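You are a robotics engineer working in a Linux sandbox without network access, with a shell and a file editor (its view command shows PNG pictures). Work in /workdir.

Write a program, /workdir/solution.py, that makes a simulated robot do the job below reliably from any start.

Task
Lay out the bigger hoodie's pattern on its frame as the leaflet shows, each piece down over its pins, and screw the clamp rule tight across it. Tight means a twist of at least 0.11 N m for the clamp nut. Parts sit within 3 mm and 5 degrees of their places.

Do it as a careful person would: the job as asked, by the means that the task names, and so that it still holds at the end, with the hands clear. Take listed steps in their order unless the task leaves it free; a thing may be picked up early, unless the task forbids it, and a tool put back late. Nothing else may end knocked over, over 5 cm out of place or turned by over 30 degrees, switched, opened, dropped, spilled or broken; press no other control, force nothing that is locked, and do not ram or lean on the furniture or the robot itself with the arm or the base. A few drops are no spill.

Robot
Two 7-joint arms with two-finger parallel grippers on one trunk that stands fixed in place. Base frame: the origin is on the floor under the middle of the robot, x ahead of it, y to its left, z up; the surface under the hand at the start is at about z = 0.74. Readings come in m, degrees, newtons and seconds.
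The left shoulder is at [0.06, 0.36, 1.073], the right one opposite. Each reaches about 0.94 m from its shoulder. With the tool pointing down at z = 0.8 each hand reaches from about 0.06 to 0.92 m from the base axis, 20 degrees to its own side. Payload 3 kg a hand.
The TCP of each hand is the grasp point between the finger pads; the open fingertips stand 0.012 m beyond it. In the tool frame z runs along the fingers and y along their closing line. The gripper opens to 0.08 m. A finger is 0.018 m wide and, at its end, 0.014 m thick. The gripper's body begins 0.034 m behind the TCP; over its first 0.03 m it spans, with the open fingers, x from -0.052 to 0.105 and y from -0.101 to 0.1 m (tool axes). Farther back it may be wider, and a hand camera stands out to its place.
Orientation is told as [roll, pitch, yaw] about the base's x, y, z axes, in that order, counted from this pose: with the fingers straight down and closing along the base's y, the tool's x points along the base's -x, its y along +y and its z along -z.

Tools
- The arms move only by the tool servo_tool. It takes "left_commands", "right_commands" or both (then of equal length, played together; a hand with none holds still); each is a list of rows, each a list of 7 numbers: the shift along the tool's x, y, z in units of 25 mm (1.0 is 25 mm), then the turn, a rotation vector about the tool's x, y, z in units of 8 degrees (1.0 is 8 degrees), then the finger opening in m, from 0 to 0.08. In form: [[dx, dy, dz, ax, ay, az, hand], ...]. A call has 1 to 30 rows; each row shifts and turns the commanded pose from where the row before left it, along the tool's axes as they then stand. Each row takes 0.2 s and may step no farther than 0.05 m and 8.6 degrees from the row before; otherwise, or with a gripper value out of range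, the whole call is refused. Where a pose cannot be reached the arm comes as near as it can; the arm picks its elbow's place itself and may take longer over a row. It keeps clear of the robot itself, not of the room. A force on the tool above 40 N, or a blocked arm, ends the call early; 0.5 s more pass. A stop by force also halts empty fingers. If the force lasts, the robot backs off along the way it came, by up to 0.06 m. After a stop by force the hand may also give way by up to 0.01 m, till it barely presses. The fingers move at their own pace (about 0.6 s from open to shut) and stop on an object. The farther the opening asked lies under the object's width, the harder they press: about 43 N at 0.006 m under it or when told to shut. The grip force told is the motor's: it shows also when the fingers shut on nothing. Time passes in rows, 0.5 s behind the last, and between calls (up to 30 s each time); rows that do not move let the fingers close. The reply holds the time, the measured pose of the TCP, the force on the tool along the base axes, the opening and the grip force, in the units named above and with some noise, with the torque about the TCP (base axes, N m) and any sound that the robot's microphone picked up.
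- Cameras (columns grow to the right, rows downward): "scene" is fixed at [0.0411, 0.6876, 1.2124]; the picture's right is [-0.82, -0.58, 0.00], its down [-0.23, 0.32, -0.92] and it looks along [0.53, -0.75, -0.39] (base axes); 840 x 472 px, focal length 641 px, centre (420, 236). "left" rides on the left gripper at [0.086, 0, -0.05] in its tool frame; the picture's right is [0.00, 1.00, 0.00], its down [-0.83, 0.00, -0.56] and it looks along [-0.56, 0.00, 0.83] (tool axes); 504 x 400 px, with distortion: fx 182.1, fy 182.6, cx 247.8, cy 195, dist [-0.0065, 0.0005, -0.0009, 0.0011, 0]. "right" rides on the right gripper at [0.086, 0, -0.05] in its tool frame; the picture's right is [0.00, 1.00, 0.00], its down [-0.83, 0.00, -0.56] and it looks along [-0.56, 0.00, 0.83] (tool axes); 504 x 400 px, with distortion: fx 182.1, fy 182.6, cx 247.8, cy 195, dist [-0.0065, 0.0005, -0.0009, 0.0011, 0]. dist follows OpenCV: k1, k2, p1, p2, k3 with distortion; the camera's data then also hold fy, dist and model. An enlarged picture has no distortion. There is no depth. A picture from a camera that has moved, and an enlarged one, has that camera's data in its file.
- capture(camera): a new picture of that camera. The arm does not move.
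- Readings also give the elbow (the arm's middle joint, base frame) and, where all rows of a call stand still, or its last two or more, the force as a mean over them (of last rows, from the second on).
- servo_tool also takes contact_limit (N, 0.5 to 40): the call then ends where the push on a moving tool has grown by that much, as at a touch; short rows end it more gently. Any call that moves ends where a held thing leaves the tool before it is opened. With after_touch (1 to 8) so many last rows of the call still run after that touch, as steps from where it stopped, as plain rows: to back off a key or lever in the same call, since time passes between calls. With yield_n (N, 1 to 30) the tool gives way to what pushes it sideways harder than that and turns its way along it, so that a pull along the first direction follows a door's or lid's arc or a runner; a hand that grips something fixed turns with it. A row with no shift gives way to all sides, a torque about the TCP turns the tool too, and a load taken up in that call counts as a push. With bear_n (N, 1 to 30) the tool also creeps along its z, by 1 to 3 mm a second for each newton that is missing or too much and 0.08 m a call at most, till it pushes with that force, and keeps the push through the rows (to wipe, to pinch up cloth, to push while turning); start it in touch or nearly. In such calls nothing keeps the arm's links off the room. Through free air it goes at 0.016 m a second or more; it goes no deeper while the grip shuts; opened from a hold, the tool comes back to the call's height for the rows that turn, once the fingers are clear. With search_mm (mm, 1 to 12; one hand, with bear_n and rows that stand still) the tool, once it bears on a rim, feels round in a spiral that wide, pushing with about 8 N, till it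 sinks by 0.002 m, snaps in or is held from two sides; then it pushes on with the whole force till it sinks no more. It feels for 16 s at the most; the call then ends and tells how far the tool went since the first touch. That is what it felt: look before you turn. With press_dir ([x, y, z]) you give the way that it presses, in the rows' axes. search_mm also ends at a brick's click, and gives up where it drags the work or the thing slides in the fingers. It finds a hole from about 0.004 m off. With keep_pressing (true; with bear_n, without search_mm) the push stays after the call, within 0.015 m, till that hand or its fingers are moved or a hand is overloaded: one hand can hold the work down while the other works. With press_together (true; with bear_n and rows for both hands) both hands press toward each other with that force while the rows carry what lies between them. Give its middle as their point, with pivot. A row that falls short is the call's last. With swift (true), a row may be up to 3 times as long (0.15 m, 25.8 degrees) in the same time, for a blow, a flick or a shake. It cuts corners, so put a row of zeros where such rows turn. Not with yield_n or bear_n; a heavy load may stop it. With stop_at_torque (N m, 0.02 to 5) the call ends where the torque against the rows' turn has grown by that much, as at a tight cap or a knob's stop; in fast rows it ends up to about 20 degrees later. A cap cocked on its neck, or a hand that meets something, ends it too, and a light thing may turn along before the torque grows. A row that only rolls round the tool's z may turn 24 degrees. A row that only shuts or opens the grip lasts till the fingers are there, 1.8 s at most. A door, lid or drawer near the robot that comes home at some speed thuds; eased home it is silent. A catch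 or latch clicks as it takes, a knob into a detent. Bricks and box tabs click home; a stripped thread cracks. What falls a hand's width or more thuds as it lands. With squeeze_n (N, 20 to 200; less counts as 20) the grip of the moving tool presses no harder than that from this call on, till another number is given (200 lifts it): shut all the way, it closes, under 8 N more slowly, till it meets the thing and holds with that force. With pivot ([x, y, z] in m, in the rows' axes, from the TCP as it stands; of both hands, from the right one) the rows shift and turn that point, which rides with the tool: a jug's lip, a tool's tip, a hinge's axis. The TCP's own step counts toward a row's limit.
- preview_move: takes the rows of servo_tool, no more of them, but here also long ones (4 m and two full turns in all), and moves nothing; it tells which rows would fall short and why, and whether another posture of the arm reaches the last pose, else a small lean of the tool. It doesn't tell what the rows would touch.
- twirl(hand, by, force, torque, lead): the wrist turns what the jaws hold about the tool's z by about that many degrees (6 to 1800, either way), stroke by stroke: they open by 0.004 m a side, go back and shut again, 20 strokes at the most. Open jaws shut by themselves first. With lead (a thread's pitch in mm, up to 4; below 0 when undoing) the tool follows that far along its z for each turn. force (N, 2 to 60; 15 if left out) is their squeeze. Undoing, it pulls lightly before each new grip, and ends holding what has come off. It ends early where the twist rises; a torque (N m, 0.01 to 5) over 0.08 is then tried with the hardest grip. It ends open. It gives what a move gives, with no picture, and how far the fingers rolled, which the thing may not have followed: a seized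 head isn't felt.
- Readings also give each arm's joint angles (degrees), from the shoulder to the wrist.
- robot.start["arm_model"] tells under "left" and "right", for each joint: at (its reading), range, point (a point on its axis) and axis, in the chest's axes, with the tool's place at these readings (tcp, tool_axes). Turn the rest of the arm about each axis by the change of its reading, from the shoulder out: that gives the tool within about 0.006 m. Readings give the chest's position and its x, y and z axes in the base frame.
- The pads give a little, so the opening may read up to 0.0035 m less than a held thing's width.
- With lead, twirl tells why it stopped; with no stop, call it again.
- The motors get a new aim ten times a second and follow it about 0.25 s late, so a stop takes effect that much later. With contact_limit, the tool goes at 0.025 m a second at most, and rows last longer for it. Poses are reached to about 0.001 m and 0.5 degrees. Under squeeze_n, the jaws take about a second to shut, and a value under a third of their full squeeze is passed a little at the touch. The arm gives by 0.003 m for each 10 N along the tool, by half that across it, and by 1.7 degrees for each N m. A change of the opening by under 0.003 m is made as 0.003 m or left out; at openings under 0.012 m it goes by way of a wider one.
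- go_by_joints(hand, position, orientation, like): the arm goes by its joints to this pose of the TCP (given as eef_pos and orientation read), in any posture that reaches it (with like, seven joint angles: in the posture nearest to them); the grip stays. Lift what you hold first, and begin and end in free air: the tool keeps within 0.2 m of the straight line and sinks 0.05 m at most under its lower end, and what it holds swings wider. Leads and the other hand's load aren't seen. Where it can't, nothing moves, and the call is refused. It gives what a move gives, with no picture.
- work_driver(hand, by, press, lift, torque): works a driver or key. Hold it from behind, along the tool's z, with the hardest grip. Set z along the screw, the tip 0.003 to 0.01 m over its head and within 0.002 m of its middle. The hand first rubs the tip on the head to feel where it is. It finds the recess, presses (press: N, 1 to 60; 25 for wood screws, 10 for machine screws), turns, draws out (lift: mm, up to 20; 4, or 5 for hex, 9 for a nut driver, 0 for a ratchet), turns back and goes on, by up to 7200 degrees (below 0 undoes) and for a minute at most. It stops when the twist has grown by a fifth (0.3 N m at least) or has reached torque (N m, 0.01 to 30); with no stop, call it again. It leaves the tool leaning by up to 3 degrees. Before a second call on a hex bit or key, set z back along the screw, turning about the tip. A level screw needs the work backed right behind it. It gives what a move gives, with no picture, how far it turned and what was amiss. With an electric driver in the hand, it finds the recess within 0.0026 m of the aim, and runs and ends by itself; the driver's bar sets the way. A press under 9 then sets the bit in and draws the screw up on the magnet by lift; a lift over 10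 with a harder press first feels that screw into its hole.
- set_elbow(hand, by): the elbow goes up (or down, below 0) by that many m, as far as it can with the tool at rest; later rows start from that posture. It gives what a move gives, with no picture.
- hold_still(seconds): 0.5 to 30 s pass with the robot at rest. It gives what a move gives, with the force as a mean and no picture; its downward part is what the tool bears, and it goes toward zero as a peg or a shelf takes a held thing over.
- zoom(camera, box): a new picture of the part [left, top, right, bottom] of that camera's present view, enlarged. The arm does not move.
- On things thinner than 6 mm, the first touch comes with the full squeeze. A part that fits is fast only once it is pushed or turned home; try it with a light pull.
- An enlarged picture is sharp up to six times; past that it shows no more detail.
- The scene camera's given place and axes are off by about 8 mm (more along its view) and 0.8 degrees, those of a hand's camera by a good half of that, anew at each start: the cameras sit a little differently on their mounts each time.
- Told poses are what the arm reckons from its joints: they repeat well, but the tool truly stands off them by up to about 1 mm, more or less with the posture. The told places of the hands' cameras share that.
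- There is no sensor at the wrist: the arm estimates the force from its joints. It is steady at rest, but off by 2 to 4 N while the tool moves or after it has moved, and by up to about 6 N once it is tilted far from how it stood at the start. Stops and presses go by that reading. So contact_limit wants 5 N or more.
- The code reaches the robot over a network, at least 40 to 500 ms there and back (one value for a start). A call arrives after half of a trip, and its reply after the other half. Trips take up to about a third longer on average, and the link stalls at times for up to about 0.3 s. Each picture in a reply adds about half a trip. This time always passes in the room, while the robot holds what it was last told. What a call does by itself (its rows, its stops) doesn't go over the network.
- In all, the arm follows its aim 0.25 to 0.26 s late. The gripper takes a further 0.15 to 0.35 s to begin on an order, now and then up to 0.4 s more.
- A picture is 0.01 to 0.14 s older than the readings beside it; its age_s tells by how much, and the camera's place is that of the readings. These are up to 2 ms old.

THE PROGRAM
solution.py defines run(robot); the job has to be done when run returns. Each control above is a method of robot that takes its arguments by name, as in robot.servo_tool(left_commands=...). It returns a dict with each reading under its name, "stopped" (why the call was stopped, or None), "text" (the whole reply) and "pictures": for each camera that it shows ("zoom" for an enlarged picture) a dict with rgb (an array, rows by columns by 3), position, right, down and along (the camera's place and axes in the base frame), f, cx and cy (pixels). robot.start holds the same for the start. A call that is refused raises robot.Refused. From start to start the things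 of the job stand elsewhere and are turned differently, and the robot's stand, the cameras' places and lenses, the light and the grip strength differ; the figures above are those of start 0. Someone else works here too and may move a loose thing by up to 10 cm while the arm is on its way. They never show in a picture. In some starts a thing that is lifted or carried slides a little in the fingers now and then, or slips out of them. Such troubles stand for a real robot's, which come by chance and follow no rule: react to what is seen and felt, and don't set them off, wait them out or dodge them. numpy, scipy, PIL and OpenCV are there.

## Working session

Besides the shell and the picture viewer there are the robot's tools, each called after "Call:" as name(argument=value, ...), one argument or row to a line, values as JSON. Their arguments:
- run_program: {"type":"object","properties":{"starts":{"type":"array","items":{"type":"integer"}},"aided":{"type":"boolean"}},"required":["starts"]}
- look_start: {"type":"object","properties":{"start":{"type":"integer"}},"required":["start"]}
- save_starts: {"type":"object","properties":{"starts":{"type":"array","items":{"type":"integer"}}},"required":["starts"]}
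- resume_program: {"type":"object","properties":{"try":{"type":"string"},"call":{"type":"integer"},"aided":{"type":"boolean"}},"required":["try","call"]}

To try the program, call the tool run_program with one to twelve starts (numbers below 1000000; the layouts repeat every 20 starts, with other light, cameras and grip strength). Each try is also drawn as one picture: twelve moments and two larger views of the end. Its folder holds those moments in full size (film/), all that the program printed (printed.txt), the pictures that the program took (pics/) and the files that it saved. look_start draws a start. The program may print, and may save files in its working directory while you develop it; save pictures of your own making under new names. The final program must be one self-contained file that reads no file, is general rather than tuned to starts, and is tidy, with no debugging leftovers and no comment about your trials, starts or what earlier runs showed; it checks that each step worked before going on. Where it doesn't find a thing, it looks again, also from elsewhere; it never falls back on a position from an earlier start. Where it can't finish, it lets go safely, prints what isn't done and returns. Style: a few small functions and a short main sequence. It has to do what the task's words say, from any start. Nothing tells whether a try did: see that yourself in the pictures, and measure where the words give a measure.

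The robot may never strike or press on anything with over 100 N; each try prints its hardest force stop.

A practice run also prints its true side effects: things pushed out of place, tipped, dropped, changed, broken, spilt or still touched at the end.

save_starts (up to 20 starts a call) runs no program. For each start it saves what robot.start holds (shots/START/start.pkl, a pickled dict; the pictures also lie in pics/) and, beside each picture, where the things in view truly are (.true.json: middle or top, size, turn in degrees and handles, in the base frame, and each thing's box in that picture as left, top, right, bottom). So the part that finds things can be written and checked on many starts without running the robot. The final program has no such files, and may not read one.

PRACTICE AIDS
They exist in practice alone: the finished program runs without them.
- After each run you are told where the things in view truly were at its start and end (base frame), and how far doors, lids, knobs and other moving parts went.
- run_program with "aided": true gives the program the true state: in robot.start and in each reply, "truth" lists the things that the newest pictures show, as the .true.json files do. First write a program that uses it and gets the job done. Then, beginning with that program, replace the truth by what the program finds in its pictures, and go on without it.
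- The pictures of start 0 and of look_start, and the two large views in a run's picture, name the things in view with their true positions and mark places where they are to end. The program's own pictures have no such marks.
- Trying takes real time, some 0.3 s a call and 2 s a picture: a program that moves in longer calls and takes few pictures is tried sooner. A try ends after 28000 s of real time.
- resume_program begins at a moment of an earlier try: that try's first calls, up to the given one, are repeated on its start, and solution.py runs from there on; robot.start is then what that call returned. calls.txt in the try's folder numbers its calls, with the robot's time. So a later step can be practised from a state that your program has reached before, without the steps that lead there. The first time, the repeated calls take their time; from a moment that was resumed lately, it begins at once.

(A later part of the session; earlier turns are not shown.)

```bash
cd /workdir && cat dev/p1_models.py
```

```text
"""Lays the hoodie pattern out on its pin frame and screws the clamp rule down across it.

Everything is found by matching the edges of 3-D models to the pictures of the hand cameras.
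Poses are 4 x 4 matrices in m; the drawings below are in mm, in the frame's own axes: from the
middle of its top, x toward the leaflet, y to the left, z up.
"""
from contextlib import suppress
from dataclasses import dataclass
from functools import lru_cache
from operator import itemgetter

import cv2
import numpy as np
from scipy.spatial import ConvexHull
from scipy.spatial.transform import Rotation

MM = 1e-3
TABLE_Z = 0.74
MAT, BOARD, PLATE, KNOB, PIN, STUD, RULE, COLLAR, NUT = np.array([8.5, 14, 5.65, 22.4, 9, 24.5, 6.3, 3, 14.05]) * MM
THREAD, PITCH = 6.4 * MM, 1 * MM                # how high above the rule a nut meets its thread, and its fall per turn
TIGHT = 0.18                                    # N m; the task asks for 0.11
TIP = 11 * MM                                   # fingertips beyond the TCP
HOVER = 36 * MM                                 # how far the hand stands off before and after a grip
LEAN = 65                                       # degrees by which the hand may lean

# name: outline, holes, knob; of mirrored pairs, the left one
PATTERN = {
    "hood gusset": ([(106, 10), (106, -10), (53, -10), (53, 10)], [(97, 0), (62, 0)], (79.5, 0)),
    "neck insert": ([(52, 23), (52, -23), (9, -10), (9, 10)], [(44, 12), (44, -12)], (26, 0)),
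    "centre strip": ([(8, 10), (8, -10), (-86, -10), (-86, 10)], [(-34, 0), (-76, 0)], (-55, 0)),
    "front": ([(8, 60), (8, 11), (-86, 11), (-86, 60)], [(-26, 49), (-74, 22)], (-48, 35)),
    "hood half": ([(106, 11), (103, 34), (90, 49), (70, 51), (53, 36), (53, 11)], [(91, 36), (62, 22)], (77, 27)),
    "yoke": ([(52, 24), (42, 60), (9, 60), (9, 11)], [(35, 51), (18, 25)], (33, 36)),
    "hem band": ([(-87, 82), (-87, -82), (-105, -82), (-105, 82)], [(-96, 62), (-96, -62)], (-96, 0)),
    "side panel": ([(8, 82), (8, 61), (-86, 61), (-86, 82)], [(-20, 71.5), (-72, 71.5)], (-46, 71.5)),
    "cuff": ([(-65, 123), (-65, 87), (-87, 87), (-87, 123)], [(-76, 117), (-76, 93)], (-76, 105)),
    "sleeve": ([(22, 126), (34, 83), (-14, 83), (-64, 91.5), (-64, 119)], [(20, 98), (-51, 105)], (-28, 104)),
}
STUDS = [(-1, 140), (-1, -140)]


class Stuck(Exception):
    """The job can't go on."""


# ---------------------------------------------------------------- poses and solids

def pose(position=(0, 0, 0), angles=(0, 0, 0)):
    T = np.eye(4)
    T[:3, :3], T[:3, 3] = Rotation.from_euler("xyz", angles, degrees=True).as_matrix(), position
    return T


DOWN = pose(angles=(0, 180, 0))                 # the tool's axes at orientation 0, 0, 0
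inv, first = np.linalg.inv, itemgetter(0)


def twist(x):
    T = np.eye(4)
    T[:3, :3], T[:3, 3] = Rotation.from_rotvec(x[3:]).as_matrix(), x[:3]
    return T


def untwist(T):
    return np.r_[T[:3, 3], Rotation.from_matrix(T[:3, :3]).as_rotvec()]


def carry(T, points):
    return points @ T[:3, :3].T + T[:3, 3]


def raised(T, by):
    return pose((0, 0, by)) @ T


def lowest(T, points):
    return carry(T, points)[:, 2].min()


def tilt_of(T):
    return np.degrees(np.arccos(np.clip(T[2, 2], -1, 1)))


def yaw_of(T):
    return np.degrees(np.arctan2(T[1, 0], T[0, 0]))


def within(A, B, mm, degrees):
    miss = untwist(inv(A) @ B)
    return np.linalg.norm(miss[:3]) < mm * MM and np.linalg.norm(miss[3:]) < np.radians(degrees)


def layer(outline, z):
    return np.column_stack([np.array(outline) * MM, np.full(len(outline), z)])


def rectangle(x, y):
    return [(x, y), (x, -y), (-x, -y), (-x, y)]


def block(xs, ys, zs):
    return np.array([(x, y, z) for x in xs for y in ys for z in zs]) * MM


def lathe(middle, *profile, sides=24):
    """Points of a round solid, from its (radius in mm, height in m) pairs."""
    a = np.arange(sides) * 2 * np.pi / sides
    return np.vstack([layer(middle + r * np.column_stack([np.cos(a), np.sin(a)]), z) for r, z in profile])


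class Solid:
    """A convex body: its corners, and its planes, all of which give a negative distance inside."""

    def __init__(self, points, planes=None):
        self.points, self.middle = points, points.mean(0)
        self.planes = np.unique(ConvexHull(points).equations.round(7), axis=0) if planes is None else planes
        self.radius = np.linalg.norm(points - self.middle, axis=1).max()

    def distances(self, points):
        return points @ self.planes[:, :3].T + self.planes[:, 3]

    def gap(self, other):
        return max(self.distances(other.points).min(0).max(), other.distances(self.points).min(0).max())


def placed(T, solids):
    back = inv(T)
    return [Solid(carry(T, solid.points), solid.planes @ back) for solid in solids]


def prism(outline, bottom, top):
    return Solid(np.vstack([layer(outline, bottom), layer(outline, top)]))


def hidden(eye, points, solids):
    """Which points a solid hides from the eye."""
    out = np.zeros(len(points), bool)
    for solid in solids:
        a, b = solid.distances(eye) + 0.3 * MM, solid.distances(points) + 0.3 * MM
        with np.errstate(all="ignore"):
            t = a / (a - b)
        out |= np.where(a > b, t, 0).max(1, initial=0) < np.where(a < b, t, 1).min(1, initial=1)
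    return out


def gaps(solids, obstacles):
    """The gaps between the solids and those obstacles that are near them."""
    middles, radii = np.array([o.middle for o in obstacles]), np.array([o.radius for o in obstacles])
    return np.array([1.0] + [solid.gap(obstacles[i]) for solid in solids for i in np.flatnonzero(
        np.linalg.norm(middles - solid.middle, axis=1) < radii + solid.radius + 10 * MM)])


# ---------------------------------------------------------------- the kit

@dataclass
class Hold:
    """A place where the fingers can shut on a part."""
    T: np.ndarray                               # its middle in the part's axes, with y along the closing line
    width: float
    step: int                                   # degrees between the closing lines that suit it


class Model:
    """A part of the kit, with its origin in its underside, below its handle."""

    def __init__(self, name, shapes, solids, face=0.0, symmetry=360, holds=()):
        self.name, self.solids = name, solids
        self.shapes = shapes                    # convex point sets whose outlines show as edges, the two faces first
        self.face = face                        # height of the upper face
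        self.symmetry = symmetry                # degrees after which it looks the same
        self.holds = holds                      # the handle, then those for when it lies overturned
        self.points = np.vstack([solid.points for solid in solids])
        self.radius = np.linalg.norm(self.points[:, :2], axis=1).max()


def twins(model, T):
    """The poses in which a part looks as it does in this one."""
    return [T @ pose(angles=(0, 0, yaw)) for yaw in range(0, 360, model.symmetry)]


def plate(name, outline, holes, bore, thick, handle, *rest):
    faces = [layer(outline, z) for z in (thick, 0)]
    rims = [lathe(hole, (bore, z)) for z in (thick, 0) for hole in holes]
    return Model(name, faces + rims + [handle], [prism(outline, 0, thick), Solid(handle)], thick, *rest)


def face_holds(outline, thick, aside):
    """Holds on the faces of a plate that stands on edge: just inside each edge, so many mm aside from the handle."""
    spots = []
    for a, b in zip(outline, np.roll(outline, 1, axis=0)):
        along = (b - a) / np.linalg.norm(b - a)
        foot = a - (a @ along) * along
        spots += [foot * (1 - 2 / np.linalg.norm(foot)) + shift * along for shift in (-aside, aside) if a @ along - 2 < shift < b @ along + 2]
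    return [Hold(pose(spot, (90, 0, 0)), thick, 180) for spot in layer(spots, thick / 2)]


def piece(name, side):
    outline, holes, _ = ((np.array(v) - PATTERN[name][2]) * (1, side) for v in PATTERN[name])
    knob = lathe((0, 0), (6.55, PLATE), (6.55, KNOB - 1.2 * MM), (5.85, KNOB))
    symmetry = 180 if name in ("hood gusset", "hem band", "cuff") else 360
    outline = outline - 0.1 * np.sign(outline - outline.mean(0))
    middle, size, yaw = cv2.minAreaRect((outline * MM).astype(np.float32))
    holds = [Hold(pose((0, 0, PIN + 8.5 * MM)), 13 * MM, 10)]
    holds += [Hold(pose((*middle, PLATE / 2), (0, 0, yaw + turn)), width, 180) for width, turn in zip(size, (90, 0)) if width < 0.06]
    return plate(name, outline, holes, 3.05, PLATE, knob, symmetry, holds + face_holds(outline, PLATE, 19))


def frame_model():
    spots = {(x, y * side) for _, holes, _ in PATTERN.values() for x, y in holes for side in (1, -1)}
    pins = [lathe(spot, (2.47, 0), (2.47, PIN - 1.3 * MM), (1.45, PIN), sides=16) for spot in sorted(spots)]
    studs = [lathe(spot, (2.95, 0), (2.95, STUD - 1.6 * MM), (1.95, STUD), sides=16) for spot in STUDS]
    board = rectangle(113.7, 154.7)
    rim = np.linspace(board, np.roll(board, 1, axis=0), 20, endpoint=False).reshape(-1, 2)
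    return Model("frame", [layer(rim, 0)] + studs + pins, [prism(board, -BOARD, 0)]), [Solid(p) for p in studs + pins]


def rule_model():
    handle = np.vstack([layer(rectangle(6 - i, 22 - j), RULE + z * MM) for i, j, z in
                        [(1, 1, 0), (0, 1, 1), (1, 0, 1), (0, 1, 13), (1, 0, 13), (1, 1, 14)]])
    outline = np.array(rectangle(7, 149.7))
    holds = [Hold(pose((0, 0, RULE + z * MM)), 44 * MM, 180) for z in (8.5, 12)] + face_holds(outline, RULE, 34)
    return plate("clamp rule", outline, [(0, 140), (0, -140)], 3.75, RULE, handle, 180, holds)


def nut_model():
    rims = [lathe((0, 0), profile) for profile in [(11.1, NUT), (7.43, 0), (3.3, NUT), (3.3, 0)]]
    collar = lathe((0, 0), (7.43, 0), (7.43, COLLAR))
    body = lathe((0, 0), (11.1, COLLAR), (12.05, COLLAR + 1.15 * MM), (12.05, NUT - 1.15 * MM), (11.1, NUT))
    holds = [Hold(pose((0, 0, COLLAR + z * MM)), 24 * MM, 10) for z in (8, 1.5)]
    return Model("clamp nut", rims + [collar, body], [Solid(collar), Solid(body)], NUT, 30, holds)


def leaflet_steps():
    """(model, seat on the frame) of every part, in the leaflet's order."""
    steps = []
    for name, (_, _, (x, y)) in PATTERN.items():
        for side in (1, -1) if y else (1,):
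            alike = side < 0 and name in ("side panel", "cuff")
            steps.append((steps[-1][0] if alike else piece(name, side), pose((x * MM, y * side * MM, 0))))
    steps.append((CLAMP_RULE, pose((STUDS[0][0] * MM, 0, PLATE))))
    return steps + [(CLAMP_NUT, pose((x * MM, y * MM, PLATE + RULE + THREAD))) for x, y in STUDS]


(FRAME, POSTS), CLAMP_RULE, CLAMP_NUT = frame_model(), rule_model(), nut_model()
BARE_BOARD = Model("board", FRAME.shapes[:1], FRAME.solids)
STEPS = leaflet_steps()
LEAFLET = Solid(np.vstack([block((129, 330), (-216, 216), [-14]), block((289, 330), (-216, 216), [254])]))
CAMERA = Solid(block((68, 107), (-20, 20), (-46, -100)))


@lru_cache
def hand_solids(opening):
    """The fingers and the gripper's body in the tool's axes."""
    inner = opening / MM / 2
    fingers = [block((-x, x), s * (inner + np.array(ys)), zs) for s in (1, -1)
               for x, ys, zs in [(9.3, (0, 14.7), (-7, 11.2)), (11, (5, 26.5), (-38, -22))]]
    necks = [np.vstack([block((-10, 10), s * (inner + np.array(ys)), [z]) for ys, z in [((7, 14.7), -6), ((12, 26.5), -24)]])
             for s in (1, -1)]
    body = np.vstack([block((-20, 20), (-102, 102), (-36, -110)), block((-31, 31), (-40, 40), (-36, -110))])
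    return [Solid(points) for points in fingers + necks + [body, block((-53, -30), (-17, 17), (-46, -84))]]
```

```bash
cd /workdir && cat dev/p5_job.py
```

```text
# ---------------------------------------------------------------- choosing grips

def grips(hold, leans=(0,), depth=6):
    """Tool poses, in the part's axes, with the fingertips so many mm past the middle of a hold."""
    return [hold.T @ pose(angles=(0, lean, yaw)) @ pose((0, 0, TIP - depth * MM)) @ DOWN for lean in leans for yaw in range(0, 360, hold.step)]


def backed(T, by):
    return T @ pose((0, 0, -by))


def crowding(bench, T, opening, obstacles):
    """What it costs to bring the hand to a pose, by how near it comes to things; infinite where it would touch."""
    hand = placed(T, hand_solids(opening) + [CAMERA])
    near = gaps(hand, obstacles)
    soft = np.clip(1 - gaps(hand, bench.cloth) / 0.01, 0, None).sum() if bench.cloth else 0
    return np.inf if near.min() < MM else ((MM / near) ** 2).sum() + soft / 2


def first_reachable(bench, plans):
    """Of (cost, arm, tool poses, ...) the cheapest that the arm can follow, without its cost and poses."""
    plans = sorted((plan for plan in plans if plan[0] < 15), key=first)[:500]
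    while plans:
        _, arm, poses, *rest = plans[0]
        bench.make_room(arm)
        if arm.reaches([goal for T in poses for goal in (backed(T, HOVER), T, backed(T, HOVER))]):
            log('  plan', _, arm.side, [arm.angles(T) for T in poses])
            return arm, *rest
        plans = [plan for plan in plans if plan[1] is not arm or not all(within(A, B, 25, 15) for A, B in zip(plan[2], poses))]
    return None


def free_grips(bench, part, hold, failed, **options):
    """(cost, arm, grip) of the ways to take a part at a hold; those like the ones that failed cost more."""
    around = bench.obstacles(but=part) + part.solids()
    for grip in grips(hold, **options):
        T = part.T @ grip
        if tilt_of(T @ DOWN) < LEAN and (cost := crowding(bench, T, hold.width + 9 * MM, around)) < 10:
            for arm in bench.arms:
                yield cost + arm.strain(T) + sum(arm is a and within(T, tried, 15, 25) for a, tried in failed), arm, grip


def righted(model, held):
    """The tool's axes in which a held part stands as upright on a floor as the hand allows."""
    turn = Rotation.align_vectors([[0, 0, 1]], [(DOWN @ held)[:3, 2]])[0].as_rotvec()
    hand = np.vstack([solid.points for solid in hand_solids(0.03) + [CAMERA]])
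    ways = [twist(np.r_[0, 0, 0, turn * share]) @ DOWN for share in np.linspace(1, 0, 41)]
    return next((T for T in ways if tilt_of(T @ DOWN) < LEAN and lowest(T, hand) > lowest(T @ held, model.points) + 2.5 * MM), DOWN)


def plan_laying(bench, part, seat, failed):
    """The arm, hold, grip and seating with which a part can be laid, or None."""
    hold, others = part.model.holds[0], bench.obstacles(but=part)
    return first_reachable(bench, [
        (cost + crowding(bench, goal, hold.width + 6 * MM, others) + arm.strain(goal), arm, [part.T @ grip, goal], hold, grip, T)
        for cost, arm, grip in free_grips(bench, part, hold, failed) for T in twins(part.model, seat) for goal in [bench.frame @ T @ grip]])


def plan_shifting(bench, part, failed):
    """The arm, hold and grip, without a seating, with which a part can be put in a better place and righted, or None."""
    def askew(grip):
        return (tilt_of(righted(part.model, inv(grip)) @ inv(grip)) / 35) ** 2 + tilt_of(grip @ DOWN) / 200

    return first_reachable(bench, [
        (cost + askew(grip) + (6 - depth) / 4, arm, [part.T @ grip], hold, grip, None) for hold in part.model.holds for depth in (6, 4, 2)
        for cost, arm, grip in free_grips(bench, part, hold, failed, leans=range(-170, 181, 10), depth=depth)])


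# ---------------------------------------------------------------- handling the parts

def pick(bench, arm, part, hold, grip):
    """Takes a part and lifts it; tells whether it is in the fingers."""
    arm.opening, view = hold.width + 9 * MM, None
    for stand_off, tolerance in [(1.5 * HOVER, 10), (6 * MM, 4)]:
        expected, goal = part.T, backed(part.T @ grip, stand_off)
        if not (arm.move(backed(goal, 15 * MM)) and arm.move(goal, step=4 * MM, contact_limit=12) if view else bench.travel(arm, goal)):
            return False
        if not ((view := bench.track(arm, part, view)) and within(part.T, expected, tolerance, 10)):
            return False
    arm.settle(part.T @ grip, contact_limit=12)
    if not within(arm.T, part.T @ grip, 1.5, 1.5):
        return False
    arm.load, arm.held, arm.span = part, inv(arm.T) @ part.T, hold.width
    arm.held[1, 3] *= part.model is not CLAMP_RULE
    arm.range = np.linalg.norm((inv(arm.mount @ arm.correction) @ arm.held)[:3, 3])
    arm.set_opening(0)
    log('  width', arm.width / MM, arm.reply[arm.side + '_grip_force'])
    return holds(arm) and arm.move(raised(arm.aim, 15 * MM), step=5 * MM)


def holds(arm):
    return arm.load is not None and 0.7 * arm.span - MM < arm.width < arm.span + 2.5 * MM


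def measure_load(arm):
    """Measures how the part sits in the fingers; tells whether it is still there."""
    part, guess = arm.load, arm.T @ arm.held
    view = arm.look(guess[:3, 3], part.model.radius + 0.01)
    # The rule's ends are out of sight, so the picture tells neither its distance nor its place along its length.
    doubt, trust = ((2, 0.02, 2, 0.02, 5, 1), 0) if part.model is CLAMP_RULE else ((2, 5), 0.5)
    T, quality = best_fit(part.model, [guess], [view], doubt, (2, 4, 7))
    ray = T[:3, 3] - view.T[:3, 3]
    log('  held', quality, untwist(inv(guess) @ T) * UNITS, (inv(arm.T) @ T)[:3, 3] / MM, (np.linalg.norm(ray) - arm.range) / MM)
    if quality > 0.55:
        part.T = pose(ray * (arm.range / np.linalg.norm(ray) - 1) * (1 - trust)) @ T
        arm.held = inv(arm.T) @ part.T
    return quality > 0.55 and holds(arm)


def let_go(arm):
    """Opens the fingers a little and draws the hand back."""
    if arm.load:
        arm.load.T = arm.T @ arm.held
        arm.set_opening(arm.span + 6 * MM)
    arm.load = None
    arm.move(backed(arm.aim, HOVER), step=0.015)


def align(bench, arm, target, tolerance):
    """Brings the held part to a pose in the frame's axes, watching both; tells whether it is there."""
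    part = arm.load
    for _ in range(4):
        arm.settle(bench.frame @ target @ inv(arm.held))
        if not (measure_load(arm) and bench.track_frame(arm, part.solids())):
            return False
        miss = np.abs(carry(inv(bench.frame) @ part.T, part.model.points) - carry(target, part.model.points)).max(0)
        log('  miss', miss / MM)
        if miss[:2].max() < tolerance:
            return True
    return miss[:2].max() < 2 * tolerance


def put(bench, arm, seat):
    """Carries the held part to its seat and lowers it over its pins or studs; tells whether it went down."""
    def above_seat():
        return (inv(bench.frame @ seat) @ arm.T @ arm.held)[2, 3]

    height = (STUD if seat[2, 3] else PIN) - seat[2, 3] + 3 * MM
    if not (bench.travel(arm, bench.frame @ raised(seat, HOVER) @ inv(arm.held)) and align(bench, arm, raised(seat, HOVER), 4 * MM)):
        return False
    for _ in range(3):
        if not align(bench, arm, raised(seat, height), 0.7 * MM):
            return False
        above = arm.aim
        if not arm.move(raised(above, -height), step=1.5 * MM, contact_limit=9) and holds(arm) and above_seat() > MM:
            arm.feel_down()
        log('  down', untwist(inv(bench.frame @ seat) @ arm.T @ arm.held) * UNITS, arm.reply[arm.side + '_ft_force'])
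        if above_seat() < 2 * MM:
            return True
        arm.move(above, step=5 * MM)
    return False


def set_aside(bench, arm):
    """Lowers the held part onto a free spot, as upright as the hand can hold it."""
    part, obstacles = arm.load, bench.obstacles(but=arm.load)
    things = bench.solids(but=part) + bench.cloth
    spots = carry(bench.site, np.array([(u, v, -BOARD) for u in np.arange(-0.17, 0.07, 0.02) for v in np.arange(-0.42, 0.43, 0.02)]))
    room = np.min([solid.distances(spots + (0, 0, 3 * MM)).max(1) for solid in things], axis=0)
    upright, plans = righted(part.model, arm.held) @ pose(-arm.held[:3, 3]) @ arm.held, []
    for spot in spots[np.argsort(-np.minimum(room, 0.07) + np.linalg.norm(spots - arm.T[:3, 3], axis=1) / 20)[:60]]:
        for yaw in range(0, 360, 45):
            T = pose(spot, (0, 0, yaw)) @ upright
            floors = [bench.floor(point) for point in carry(T, part.model.shapes[1] * 1.3)]
            T = raised(T, max(floors) - lowest(T, part.model.points))
            goal = T @ inv(arm.held)
            if gaps(placed(T, part.model.solids), things).min() > 4 * MM:
                plans.append((crowding(bench, goal, arm.span + 6 * MM, obstacles) + arm.strain(goal) + np.ptp(floors) / (4 * MM), arm, [goal], goal))
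    plan = first_reachable(bench, plans)
    if plan and bench.travel(arm, raised(plan[1], 8 * MM)):
        arm.move(raised(plan[1], -MM), step=1.5 * MM, contact_limit=7)


def lay(bench, model, seat):
    """Lays one part on its seat and checks that it lies there."""
    failed = []
    for attempt in range(14):
        part = min((part for part in bench.loose if part.model is model), key=lambda part: np.linalg.norm((inv(bench.frame @ seat) @ part.T)[:3, 3]))
        log(model.name, arm_time(bench))
        plan = plan_laying(bench, part, seat, failed) or plan_shifting(bench, part, failed)
        if plan is None:
            bench.find_again(part, 0.1)
            for arm in bench.arms:
                bench.reset(arm)
            continue
        arm, hold, grip, seating = plan
        failed.append((arm, part.T @ grip))
        down = pick(bench, arm, part, hold, grip) and seating is not None and put(bench, arm, seating)
        if not down and holds(arm):
            set_aside(bench, arm)
        let_go(arm)
        seen = bench.track(arm, part)
        if tilt_of(arm.T @ DOWN) > 20:
            bench.reset(arm)
        if not (down and bench.track_frame(arm, part.solids())) and not bench.track_frame(bench.overlook(bench.frame[:3, 3])):
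            bench.find_frame(arm)
        if down: log('  lies', untwist(inv(bench.frame @ seating) @ part.T) * UNITS)
        if seen and down and seen.shows(part.T, bench.frame @ seating, 2, 8 if model is CLAMP_NUT else 3):
            bench.loose.remove(part)
            bench.laid.append(Part(model, seating))
            return
        if not seen or attempt > 1:
            bench.find_again(part, 0.1 * (attempt > 1))
    raise Stuck(f"the {model.name} is not laid")


# ---------------------------------------------------------------- clamping

def measure_nut(bench, arm, nut):
    """Measures how high a nut sits on its stud; tells whether it was seen there."""
    bench.track_frame(arm)
    guess = bench.frame @ nut.T
    view = arm.look(guess[:3, 3] + (0, 0, NUT / 2), 0.02)
    T, quality = best_fit(CLAMP_NUT, [raised(guess, rise * MM) for rise in (-2, 0, 2, 4, 6)], [view], (2, 3))
    eye, spot = carry(inv(bench.frame), np.array([view.T[:3, 3], T[:3, 3]]))
    ray = spot - eye
    spot = eye + ray * ((nut.T[:3, 3] - eye)[:2] @ ray[:2]) / (ray[:2] @ ray[:2])
    log('  nut', quality, (spot - nut.T[:3, 3]) / MM, 'gap', (spot[2] - PLATE - RULE) / MM, untwist(inv(guess) @ T) * UNITS)
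    if seen := quality > 0.6 and np.linalg.norm((spot - nut.T[:3, 3])[:2]) < 2 * MM:
        nut.T = raised(nut.T, spot[2] - nut.T[2, 3])
    return seen


def turn_nut(bench, nut, gap=None):
    """Screws a nut down to a gap above the rule or, given none, until it is tight; gives the turns made."""
    arm, hold = bench.arms[int(nut.T[1, 3] < 0)], CLAMP_NUT.holds[0]
    arm.opening, yaw, turned, tight = hold.width + 10 * MM, 25 - 65 * arm.sign, 0, False
    for _ in range(10):
        grip = pose(angles=(0, 0, yaw - yaw_of(nut.T))) @ grips(hold)[0]
        if not (bench.travel(arm, backed(bench.frame @ nut.T @ grip, 20 * MM)) and measure_nut(bench, arm, nut)):
            yaw -= 15 * arm.sign
            continue
        height = nut.T[2, 3] - PLATE - RULE
        if tight and height < 2 * MM or gap and height < gap + 0.3 * MM:
            return turned
        arm.move(bench.frame @ nut.T @ grip, step=4 * MM, contact_limit=12)
        arm.settle(bench.frame @ nut.T @ grip, contact_limit=12)
        turns, tight = arm.twirl(np.clip((height - (gap or -PITCH)) / PITCH, 0.3, 3))
        nut.T, turned = raised(nut.T, -turns * PITCH), turned + turns
        arm.move(backed(arm.aim, 20 * MM))
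    raise Stuck("a clamp nut does not go down on its stud")


def clamp(bench):
    """Tightens the nuts in turn until they give no more; one alone would lever the rule's far end up."""
    left, right = bench.laid[-2:]
    turn_nut(bench, left, gap=0.8 * MM)
    turn_nut(bench, right)
    checkpoint(bench, 'second tight')
    if not any(turn_nut(bench, nut) < 0.1 for nut in (left, right) * 3):
        raise Stuck("the clamp nuts do not stay tight")
    checkpoint(bench, 'tight')


def withdraw(bench):
    """Puts down whatever a hand still holds and takes both hands clear."""
    for arm in bench.arms:
        with suppress(bench.robot.Refused):
            if holds(arm):
                set_aside(bench, arm)
                let_go(arm)
            bench.park(arm)


def run(robot):
    bench = Bench(robot)
    try:
        bench.survey()
        for model, seat in STEPS:
            checkpoint(bench, len(bench.laid))
            lay(bench, model, seat)
        checkpoint(bench, 'laid')
        clamp(bench)
        print("Done: the pattern is laid out and the clamp rule is screwed tight.")
    except (Stuck, robot.Refused) as trouble:
        left = [f"lay the {model.name}" for model, _ in STEPS[len(bench.laid):]] + ["screw the clamp rule tight"]
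        print(f"Stopped: {trouble}. Not done: {', '.join(left)}.")
    withdraw(bench)
```

```bash
cd /workdir && cat dev/p2_vision.py dev/p3_arm.py
```

```text
# ---------------------------------------------------------------- seeing

def camera_pose(picture):
    axes = np.column_stack([picture["right"], picture["down"], picture["along"]])
    return twist(np.r_[picture["position"], Rotation.from_matrix(axes).as_rotvec()])


class View:
    """An enlarged picture, with the pose of its camera and the solids that stand in its way."""

    def __init__(self, picture, correction, blockers):
        self.T = camera_pose(picture) @ correction
        self.f, self.middle = picture["f"], np.array([picture["cx"], picture["cy"]]) - 0.5
        self.rgb, self.blockers = picture["rgb"], blockers
        self.colours = cv2.GaussianBlur(self.rgb.astype(np.float32) + 25, (0, 0), 0.8)
        self.unexplained = np.pad(np.ones(np.array(self.rgb.shape[:2]) - 8, np.uint8), 4)

    def project(self, points):
        seen = (points - self.T[:3, 3]) @ self.T[:3, :3]
        return seen[..., :2] / np.maximum(seen[..., 2:], 4 * MM) * self.f + self.middle

    def covers(self, pixels):
        return ((pixels > 3) & (pixels < np.array(self.rgb.shape[1::-1]) - 4)).all(-1)

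    def pixels_per_mm(self, points):
        return self.f * MM / np.linalg.norm(points - self.T[:3, 3], axis=1).min()

    def slid(self, T, by):
        """A pose raised along the line of sight."""
        ray = T[:3, 3] - self.T[:3, 3]
        return pose(ray * by / ray[2]) @ T

    def shows(self, T, expected, mm, degrees):
        """Whether a pose taken from this picture, which tells its distance poorly, is the expected one."""
        ray, miss = expected[:3, 3] - self.T[:3, 3], (T - expected)[:3, 3]
        return within(pose(-0.65 * ray * (miss @ ray) / (ray @ ray)) @ T, expected, mm, degrees)

    def hull(self, points):
        return cv2.convexHull(self.project(points).round().astype(np.int32))

    def contrast(self, points):
        """How much the colour inside a shape's outline differs from that around it."""
        inside = cv2.fillConvexPoly(np.zeros_like(self.unexplained), self.hull(points), 1)
        around = cv2.dilate(inside, np.ones((15, 15))) > inside
        return np.abs(np.log(np.median(self.colours[inside > 0], 0) / np.median(self.colours[around], 0))).max() if around.any() else 0

    def explain(self, points, inside=False):
        """Keeps the outline of a known shape, or all of it, out of later searches."""
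        hull = self.hull(points)
        cv2.polylines(self.unexplained, [hull], True, 0, int(3 * self.pixels_per_mm(points)) + 4)
        if inside:
            cv2.fillConvexPoly(self.unexplained, hull, 0)

    def from_above(self, middle, cells, cell):
        """The colours and the unexplained share on a level grid round the middle."""
        steps = (np.arange(cells) + 0.5 - cells / 2) * cell
        pixels = self.project(middle + np.dstack([*np.meshgrid(steps, steps), np.zeros((cells, cells))])).astype(np.float32)
        return (np.log(cv2.remap(self.colours, pixels, None, cv2.INTER_LINEAR, borderMode=cv2.BORDER_REPLICATE)),
                cv2.remap(self.unexplained, pixels, None, cv2.INTER_NEAREST))


def outlines(model, T, eye, project, spacing):
    """Points along the model's visible outlines, with their normals in the projection and their shapes' numbers."""
    rows = [np.zeros((0, 6))]
    for number, points in enumerate(model.shapes):
        flat = project(carry(T, points))
        ahead = np.flatnonzero(np.abs(flat).max(1) < 2000)
        if len(ahead) < 3:
            continue
        a = ahead[cv2.convexHull(flat[ahead].astype(np.float32), returnPoints=False)[:, 0]]
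        b = np.append(a[1:], a[0])
        side = flat[b] - flat[a]
        length = np.hypot(*side.T) + 1e-9
        ends = length.cumsum()
        along = (np.arange(count := min(max(int(ends[-1] / spacing), 6), 400)) + 0.5) * ends[-1] / count
        i = np.searchsorted(ends, along)
        share = ((ends[i] - along) / length[i])[:, None]
        rows.append(np.column_stack([points[a[i]] * share + points[b[i]] * (1 - share),
                                     side[i, ::-1] * (1, -1) / length[i, None], np.full(count, number)]))
    rows = np.vstack(rows)
    rows = rows[~hidden((eye - T[:3, 3]) @ T[:3, :3], rows[:, :3], model.solids)]
    return rows[:, :3], rows[:, 3:5], rows[:, 5].astype(int)


def nearest_edges(view, pixels, normals, reach, pale=False):
    """How far along each normal the likeliest edge lies, in pixels, and how clear it is (0 to 1).

    Of a pale thing, only edges count that are darker outside than inside."""
    offsets = np.arange(-reach - 1.5, reach + 1.6, 0.5)
    spots = (pixels[:, None] + offsets[:, None] * normals[:, None]).astype(np.float32)
    profile = cv2.remap(view.colours, spots, None, cv2.INTER_LINEAR, borderMode=cv2.BORDER_REPLICATE)
    fall = (profile[:, :-4] - profile[:, 4:]) / profile.mean(1, keepdims=True) / 2
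    slope = np.maximum(fall.min(2), 0) if pale else np.linalg.norm(fall, axis=2)
    offsets, before, here, after = offsets[3:-3], slope[:, :-2], slope[:, 1:-1], slope[:, 2:]
    merit = np.where((here >= before) & (here > after), np.minimum(here, 0.1 + here / 5), 0) * np.exp(-(offsets / reach) ** 2)
    best = np.arange(len(pixels)), merit.argmax(1)
    finer = (before[best] - after[best]) / (before[best] - 2 * here[best] + after[best] - 1e-9) / 4
    clarity = np.clip((here[best] - 0.02) / 0.03, 0, 1) * (merit[best] > 0)
    return offsets[best[1]] + np.clip(finer, -0.5, 0.5), clarity


def matches(model, T, view, reach):
    """Per visible outline point: the reach, the way to its edge, the edge's clarity, the shape's number and
    the slopes of the point's pixel by the pose of the model and by that of the camera."""
    points, normals, numbers = outlines(model, T, view.T[:3, 3], view.project, 4)
    pixels = view.project(carry(T, points))
    keep = view.covers(pixels)
    keep[keep] = ~hidden(view.T[:3, 3], carry(T, points[keep]), view.blockers)
    # An edge of the far face would be mistaken for the near face's, where the side between them looks narrow.
    relative, opposite = inv(view.T) @ T, points * (1, 1, -1) + (0, 0, model.face)
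    far = (numbers < 2) & ((opposite - points)[:, 2] * (inv(relative)[2, 3] - model.face / 2) > 0) & (model.face > 0)
    keep &= ~far | (np.abs(((view.project(carry(T, opposite)) - pixels) * normals).sum(1)) > 2 * reach + 1)
    if not keep.any():
        return np.zeros((0, 16))
    points, normals = points[keep], normals[keep]
    seen = carry(relative, points)
    depth = np.maximum(seen[:, 2:], 0.01)
    push = np.column_stack([normals, -(normals * seen[:, :2] / depth).sum(1)]) * view.f / depth
    own = push @ relative[:3, :3]
    return np.column_stack([np.full(len(points), reach), *nearest_edges(view, pixels[keep], normals, reach, model is BARE_BOARD), numbers[keep],
                            own, np.cross(points, own), -push, -np.cross(seen, push)])


def fit(model, guess, views, doubt, reach_mm=2.5, camera_doubt=(1e-4, 1e-4)):
    """Draws the model onto the edges within reach of it; gives its pose and the share of its outline that was found.

    doubt is that about the guess, in mm and degrees, for all of the model's axes or for each. With
    camera_doubt, the camera's seat on the hand is fitted too, and the views are corrected.
    """
    prior = (np.r_[np.repeat(doubt, 6 // len(doubt)), np.repeat(camera_doubt, 3)] * np.tile(np.repeat([MM, np.radians(1)], 3), 2)) ** -2.0
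    scales = np.array([view.pixels_per_mm(carry(guess, np.vstack(model.shapes))) for view in views])
    T, seat, finest = guess, np.eye(4), np.maximum(0.45 * scales, 2)
    for reaches in [*np.geomspace(np.maximum(reach_mm * scales, 5), finest, 7), finest]:
        rows = np.vstack([matches(model, T, view, reach) for view, reach in zip(views, reaches)])
        if len(rows) < 15:
            return guess, 0.0
        (reach, miss, clarity, numbers), slopes = rows[:, :4].T, rows[:, 4:]
        offset, step = np.r_[untwist(inv(guess) @ T), untwist(seat)], np.zeros(12)
        for _ in range(4):
            weights = clarity / (1 + ((miss - slopes @ step) / (0.25 * reach)) ** 2) / (0.25 * reach + 1) ** 2
            step = np.linalg.solve(slopes.T * weights @ slopes + np.diag(prior), slopes.T @ (weights * miss) - prior * offset)
        T, seat = T @ twist(step[:6]), seat @ twist(step[6:])
        for view in views:
            view.T = view.T @ twist(step[6:])
    found = clarity * (np.abs(miss - slopes @ step) < reach / 2)
    weights = np.maximum(np.bincount(numbers.astype(int)), 8)[numbers.astype(int)] ** -0.5
    return T, float(found @ weights / weights.sum())


def best_fit(model, guesses, views, doubt, reaches=(2.5,)):
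    return max((fit(model, guess, views, doubt, reach) for guess in guesses for reach in reaches), key=lambda item: item[1])


def either_way_up(model, guesses):
    """The guesses and, for a nut, which then looks much the same, those with its collar on top."""
    return guesses + [guess @ pose((0, 0, COLLAR + NUT), (180, 0, 0)) for guess in guesses if model is CLAMP_NUT]


def edge_maps(view, middle, cells, cell):
    """For eight directions, how clear an unexplained edge passes each cell of a level grid round the middle."""
    colours, unexplained = view.from_above(middle, 2 * cells, cell / 2)
    gx, gy = (cv2.Sobel(colours, cv2.CV_32F, *order) / 8 for order in ((1, 0), (0, 1)))
    xx, yy, xy = (gx * gx).sum(2), (gy * gy).sum(2), (gx * gy).sum(2)
    strength = np.clip((np.sqrt(xx + yy) - 0.025) / 0.06, 0, 1) * unexplained
    angle = np.arctan2(2 * xy, xx - yy) / 2
    maps = [cv2.dilate(strength * np.square(np.cos(angle - k * np.pi / 8)) ** 4, np.ones((2, 2))) for k in range(8)]
    return [cv2.resize(m, (cells, cells), interpolation=cv2.INTER_AREA) for m in maps]


def clutter(view, middle, half, least, cell=2 * MM):
    """The places in a level square where unexplained edges run crosswise, strongest first."""
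    span, margin = 2 * round(half / cell) + 1, 12
    dense = np.array([cv2.GaussianBlur(m, (0, 0), 10 * MM / cell) for m in edge_maps(view, middle, span + 2 * margin, cell)])
    crosswise = np.sqrt(dense[:4] * dense[4:]).mean(0)
    peaks = (crosswise * (crosswise == cv2.dilate(crosswise, np.ones((13, 13)))))[margin:-margin, margin:-margin]
    return [middle + np.array([x - span // 2, y - span // 2, 0]) * cell
            for y, x in sorted(zip(*np.nonzero(peaks > least)), key=lambda spot: -peaks[spot])]


def search(model, view, middle, half, turns, cell=2 * MM):
    """Slides the model, in each of the turns, over a level square; gives the best (score, pose) of each, best first."""
    eye, span, margin = view.T[:3, 3], 2 * round(half / cell) + 1, round(model.radius * 1.3 / cell) + 16
    maps = [m - 0.6 * cv2.blur(m, (7, 7)) for m in edge_maps(view, middle + (0, 0, model.face), span + 2 * margin, cell)]
    level = middle[2] + model.face

    def on_grid(points):
        return (eye + (points - eye) * ((level - eye[2]) / (points[:, 2:] - eye[2])) - middle)[:, :2] / cell

    found = []
    for turn in turns:
        T = raised(turn, -lowest(turn, model.points) * (model is not FRAME))
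        T[:3, 3] += middle
        points, normals, _ = outlines(model, T, eye, on_grid, 2 + model.radius / cell / 12)
        spots = np.clip(on_grid(carry(T, points)).round().astype(int) + margin, 0, 2 * margin)
        directions = (np.arctan2(normals[:, 1], normals[:, 0]) * 8 / np.pi).round().astype(int) % 8
        total = np.zeros((span, span), np.float32)
        for (x, y), k in zip(spots.tolist(), directions.tolist()):
            total += maps[k][y:y + span, x:x + span]
        _, best, _, spot = cv2.minMaxLoc(total)
        T[:2, 3] += (np.array(spot) - span // 2) * cell
        found.append((best / len(spots), T))
    return sorted(found, key=first, reverse=True)


@lru_cache
def turns_of(model, askew=False):
    """The ways in which a part may lie: flat or, if askew, propped up or tipped over."""
    ups = [np.array([0, 0, 1.0])]
    if askew:
        propped = [pose(angles=(tilt, 0, way))[:3, 2] for tilt in (20, 40, 60) for way in range(0, model.symmetry, 45)]
        for up in propped + list(-Solid(model.points).planes[:, :3]):
            if np.max(np.array(ups) @ up) < np.cos(np.radians(14)):
                ups.append(up)
    full = 360 if askew else model.symmetry
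    count = int(np.ceil(np.radians(full) * model.radius / (3.2 * MM)))
    rests = [twist(np.r_[0, 0, 0, Rotation.align_vectors([[0, 0, 1]], [up])[0].as_rotvec()]) for up in ups]
    return [pose(angles=(0, 0, yaw)) @ rest for yaw in np.arange(count) * full / count for rest in rests]


def likeliest(models, view, place, askew):
    """The model that best explains the edges at a place, and the different poses in which it does, best first."""
    hits = [(score, model, T) for model in models for score, T in
            search(model, view, place, min(model.radius * 0.9 + 0.01, 0.09), turns_of(model, askew))[:300 if askew else 1] if score > 0.33]
    starts = distinct([hit[1:] for hit in sorted(hits, key=first, reverse=True)], 14 if askew else 6)
    fits = sorted(((quality, model, T) for model, start in starts for T, quality in [fit(model, start, [view], (8, 15), 4)]), key=first, reverse=True)
    good = distinct([(model, T) for quality, model, T in fits if model is fits[0][1] and quality > max(0.55, fits[0][0] - 0.2)], 4)
    return good[0][0] if good else None, [T for _, T in good]


def distinct(candidates, count):
    """The first few (model, pose) that do not look alike."""
    kept = []
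    for model, T in candidates:
        if len(kept) < count and not any(model is other and within(T, twin, 12, 17) for other, U in kept for twin in twins(model, U)):
            kept.append((model, T))
    return kept


def credit(model, T, views):
    """How well a pose is borne out: by its outline in every picture and by its colour in the first."""
    return min(fit(model, T, [view], (2, 2))[1] for view in views) + 0.4 * min(views[0].contrast(carry(T, model.points)), 0.5)


def patch(views, middle, colour, cell=2 * MM, cells=700):
    """The outline, in mm, of the largest level patch of a colour."""
    seen = np.zeros((cells, cells), np.uint8)
    for view in views:
        colours, unexplained = view.from_above(middle, cells, cell)
        seen |= colour(*np.moveaxis(colours, 2, 0)) & unexplained
    contours, _ = cv2.findContours(cv2.morphologyEx(seen, cv2.MORPH_OPEN, np.ones((3, 3))), cv2.RETR_EXTERNAL, cv2.CHAIN_APPROX_SIMPLE)
    large = [contour[:, 0] for contour in contours if cv2.contourArea(contour) * cell ** 2 > 0.003]
    return ((cv2.convexHull(np.vstack(large))[:, 0] + 0.5 - cells / 2) * cell + middle[:2]) / MM if large else None


# ---------------------------------------------------------------- moving

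class Arm:
    """One arm with its gripper and its camera."""

    def __init__(self, robot, side):
        self.robot, self.side, self.sign = robot, side, 1 if side == "left" else -1
        self.bias = np.zeros(3)                 # from the told place of the tool to that which its camera's place gives
        self.note(robot.start)
        self.aim, self.opening, self.correction = self.T, 0.08, np.eye(4)
        self.load, self.held = None, None       # the part in the fingers, and its pose in the tool's axes
        self.span = 0.0                         # its width where it is held
        self.range = 0.0                        # its distance from the camera, as triangulated before the grip
        self.shoulder = np.add(robot.start["chest position"], robot.start["arm_model"][side]["point"][0])
        self.rest = pose((0.42, 0.42 * self.sign, 1.05)) @ DOWN
        self.posture = list(robot.start[f"{side}_joint angles"])
        picture = robot.start["pictures"][side]
        self.lens = picture["f"], np.array([picture["cx"], picture["cy"]]), np.array(picture["rgb"].shape[1::-1])
        self.mount = inv(self.T) @ camera_pose(picture)

    def note(self, reply):
        self.told = pose(reply[f"{self.side}_eef_pos"], reply[f"{self.side}_orientation"]) @ DOWN
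        self.T, self.width, self.reply = pose(self.bias) @ self.told, reply[f"{self.side}_gripper_width"], reply

    def angles(self, T):
        """Roll, pitch and yaw of a tool pose, the yaw counted so that the wrist never passes its stop."""
        roll, pitch, yaw = Rotation.from_matrix((T @ DOWN)[:3, :3]).as_euler("xyz", degrees=True)
        middle = -65 * self.sign
        return np.array([roll, pitch, (yaw - middle + 180) % 360 + middle - 180])

    def strain(self, T):
        """How awkward a tool pose is for this arm: rolled far round, stretched, folded up or leaning."""
        x, y, _ = carry(T, np.array([0, 0, -0.2])) - self.shoulder
        a, b, c = carry(inv(T), self.shoulder)
        yaw, fold = self.angles(T)[2], np.hypot(np.hypot(a, b) - 0.088, c + 0.23)
        roll = (yaw - np.degrees(np.arctan2(y, x))) * self.sign
        return ((roll + 45) / 160) ** 12 + (yaw / 500) ** 2 + (np.hypot(x, y) / 0.85) ** 8 + (0.22 / fold) ** 8 + (tilt_of(T @ DOWN) / 70) ** 2

    def rows(self, goals, step, turn=7.5):
        rows, last = [], self.aim
        for goal in goals:
            a, b = (np.r_[T[:3, 3], self.angles(T)] for T in (last, goal))
            count = int(np.ceil(max(np.linalg.norm((b - a)[:3]) / step, np.linalg.norm((b - a)[3:]) / turn) - 1e-6))
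            for x in np.linspace(a, b, count + 1)[1:]:
                T = pose(x[:3], x[3:]) @ DOWN
                rows.append([*(untwist(inv(last) @ T) / np.repeat([0.025, np.radians(8)], 3)).tolist(), self.opening])
                last = T
        return rows + [[0] * 6 + [self.opening]]

    def reaches(self, goals):
        return "fall short" not in self.robot.preview_move(**{f"{self.side}_commands": self.rows(goals, 0.2, 40)})["text"]

    def play(self, rows, **options):
        self.note(self.robot.servo_tool(**{f"{self.side}_commands": rows}, **options))
        return not self.reply["stopped"]

    def move(self, *goals, step=0.04, **options):
        """Goes straight through the goals; tells whether it arrived."""
        rows = self.rows(goals, step)
        arrived = all(self.play(rows[i:i + 30], **options) for i in range(0, len(rows), 30))
        self.aim = goals[-1] if arrived and within(self.told, goals[-1], 2.5, 1.5) else self.told
        arrived = arrived and within(self.told, goals[-1], 8, 4)
        if not arrived: log('move failed', self.side, bool(self.reply['stopped']), untwist(inv(goals[-1]) @ self.T) * UNITS, self.reply[self.side + '_joint angles'])
        return arrived

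    def settle(self, goal, **options):
        """Goes to a pose nearby and takes out the error that friction leaves."""
        for _ in range(5):
            miss = np.abs(untwist(inv(goal) @ self.T))
            if (miss < np.r_[0.35 * MM, 0.35 * MM, 0.7 * MM, np.radians([0.5, 0.5, 0.25])]).all():
                break
            if not self.move(self.aim @ inv(self.T) @ goal, step=0.01, **options):
                break

    def unwind(self):
        """Goes to rest by the joints, high above the bench, and so gets back the posture of the start."""
        self.move(raised(self.aim, max(self.rest[2, 3] - self.aim[2, 3], 0)))
        if self.told[2, 3] > TABLE_Z + 0.15:
            with suppress(self.robot.Refused):
                self.note(self.robot.go_by_joints(hand=self.side, position=self.rest[:3, 3].tolist(), orientation=[0, 0, 0], like=self.posture))
                self.aim = self.told
        log('  unwound', self.side, self.reply[self.side + '_joint angles'], self.told[:3, 3] / MM)

    def feel_down(self):
        """Bears down on the load and feels round for the pins."""
        self.play(self.rows([], 1) * 5, bear_n=12, search_mm=2.5)
        log('  felt', str(self.reply['stopped']), self.reply['time_s'], untwist(inv(self.aim) @ self.told) * UNITS)
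        self.aim = self.told

    def twirl(self, turns):
        """Screws on what is between the fingers and turns the wrist back; gives the turns made and whether it is tight."""
        before = self.reply[f"{self.side}_joint angles"][6]
        reply = self.robot.twirl(hand=self.side, by=360 * float(turns), torque=TIGHT, lead=PITCH / MM)
        back = (reply[f"{self.side}_joint angles"][6] - before) * self.sign
        self.play([[0, 0, 0, 0, 0, back / 8 / 16, self.opening]] * 16)
        log('  twirl', turns, reply['fingers rolled'], reply['strokes'], reply['stopped'], back, untwist(inv(self.aim) @ self.told) * UNITS, reply['time_s'])
        self.aim = self.told
        return reply["fingers rolled"] / 360, "torque asked" in str(reply["stopped"])

    def set_opening(self, opening):
        self.opening = opening
        self.play(self.rows([], 1) * 4)

    def solids(self):
        return placed(self.T, hand_solids(round(self.width, 3)))

    def points(self):
        """The corners of the hand and its load, in the tool's axes."""
        load = [carry(self.held, self.load.model.points)] if self.load else []
        return np.vstack([solid.points for solid in hand_solids(self.opening) + [CAMERA]] + load)

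    def look(self, middle, radius, blockers=()):
        """An enlarged picture of a level disc."""
        f, centre, size = self.lens
        seen = carry(inv(self.T @ self.mount), middle + lathe((0, 0), (radius / MM, -8 * MM), (radius / MM, 16 * MM)))
        pixels = np.clip(seen[:, :2] / np.maximum(seen[:, 2:], 0.01) * f + centre, 0, size)
        extent = size * np.clip((np.ptp(pixels, axis=0) / size).max(), 1 / 6, 1)
        corner = np.clip((pixels.min(0) + pixels.max(0) - extent) / 2, 0, size - extent)
        picture = self.robot.zoom(camera=self.side, box=[int(v) for v in (*corner, *(corner + extent))])["pictures"]["zoom"]
        self.T = camera_pose(picture) @ inv(self.mount)
        self.bias = self.T[:3, 3] - self.told[:3, 3]
        return View(picture, self.correction, self.solids() + list(blockers))
```

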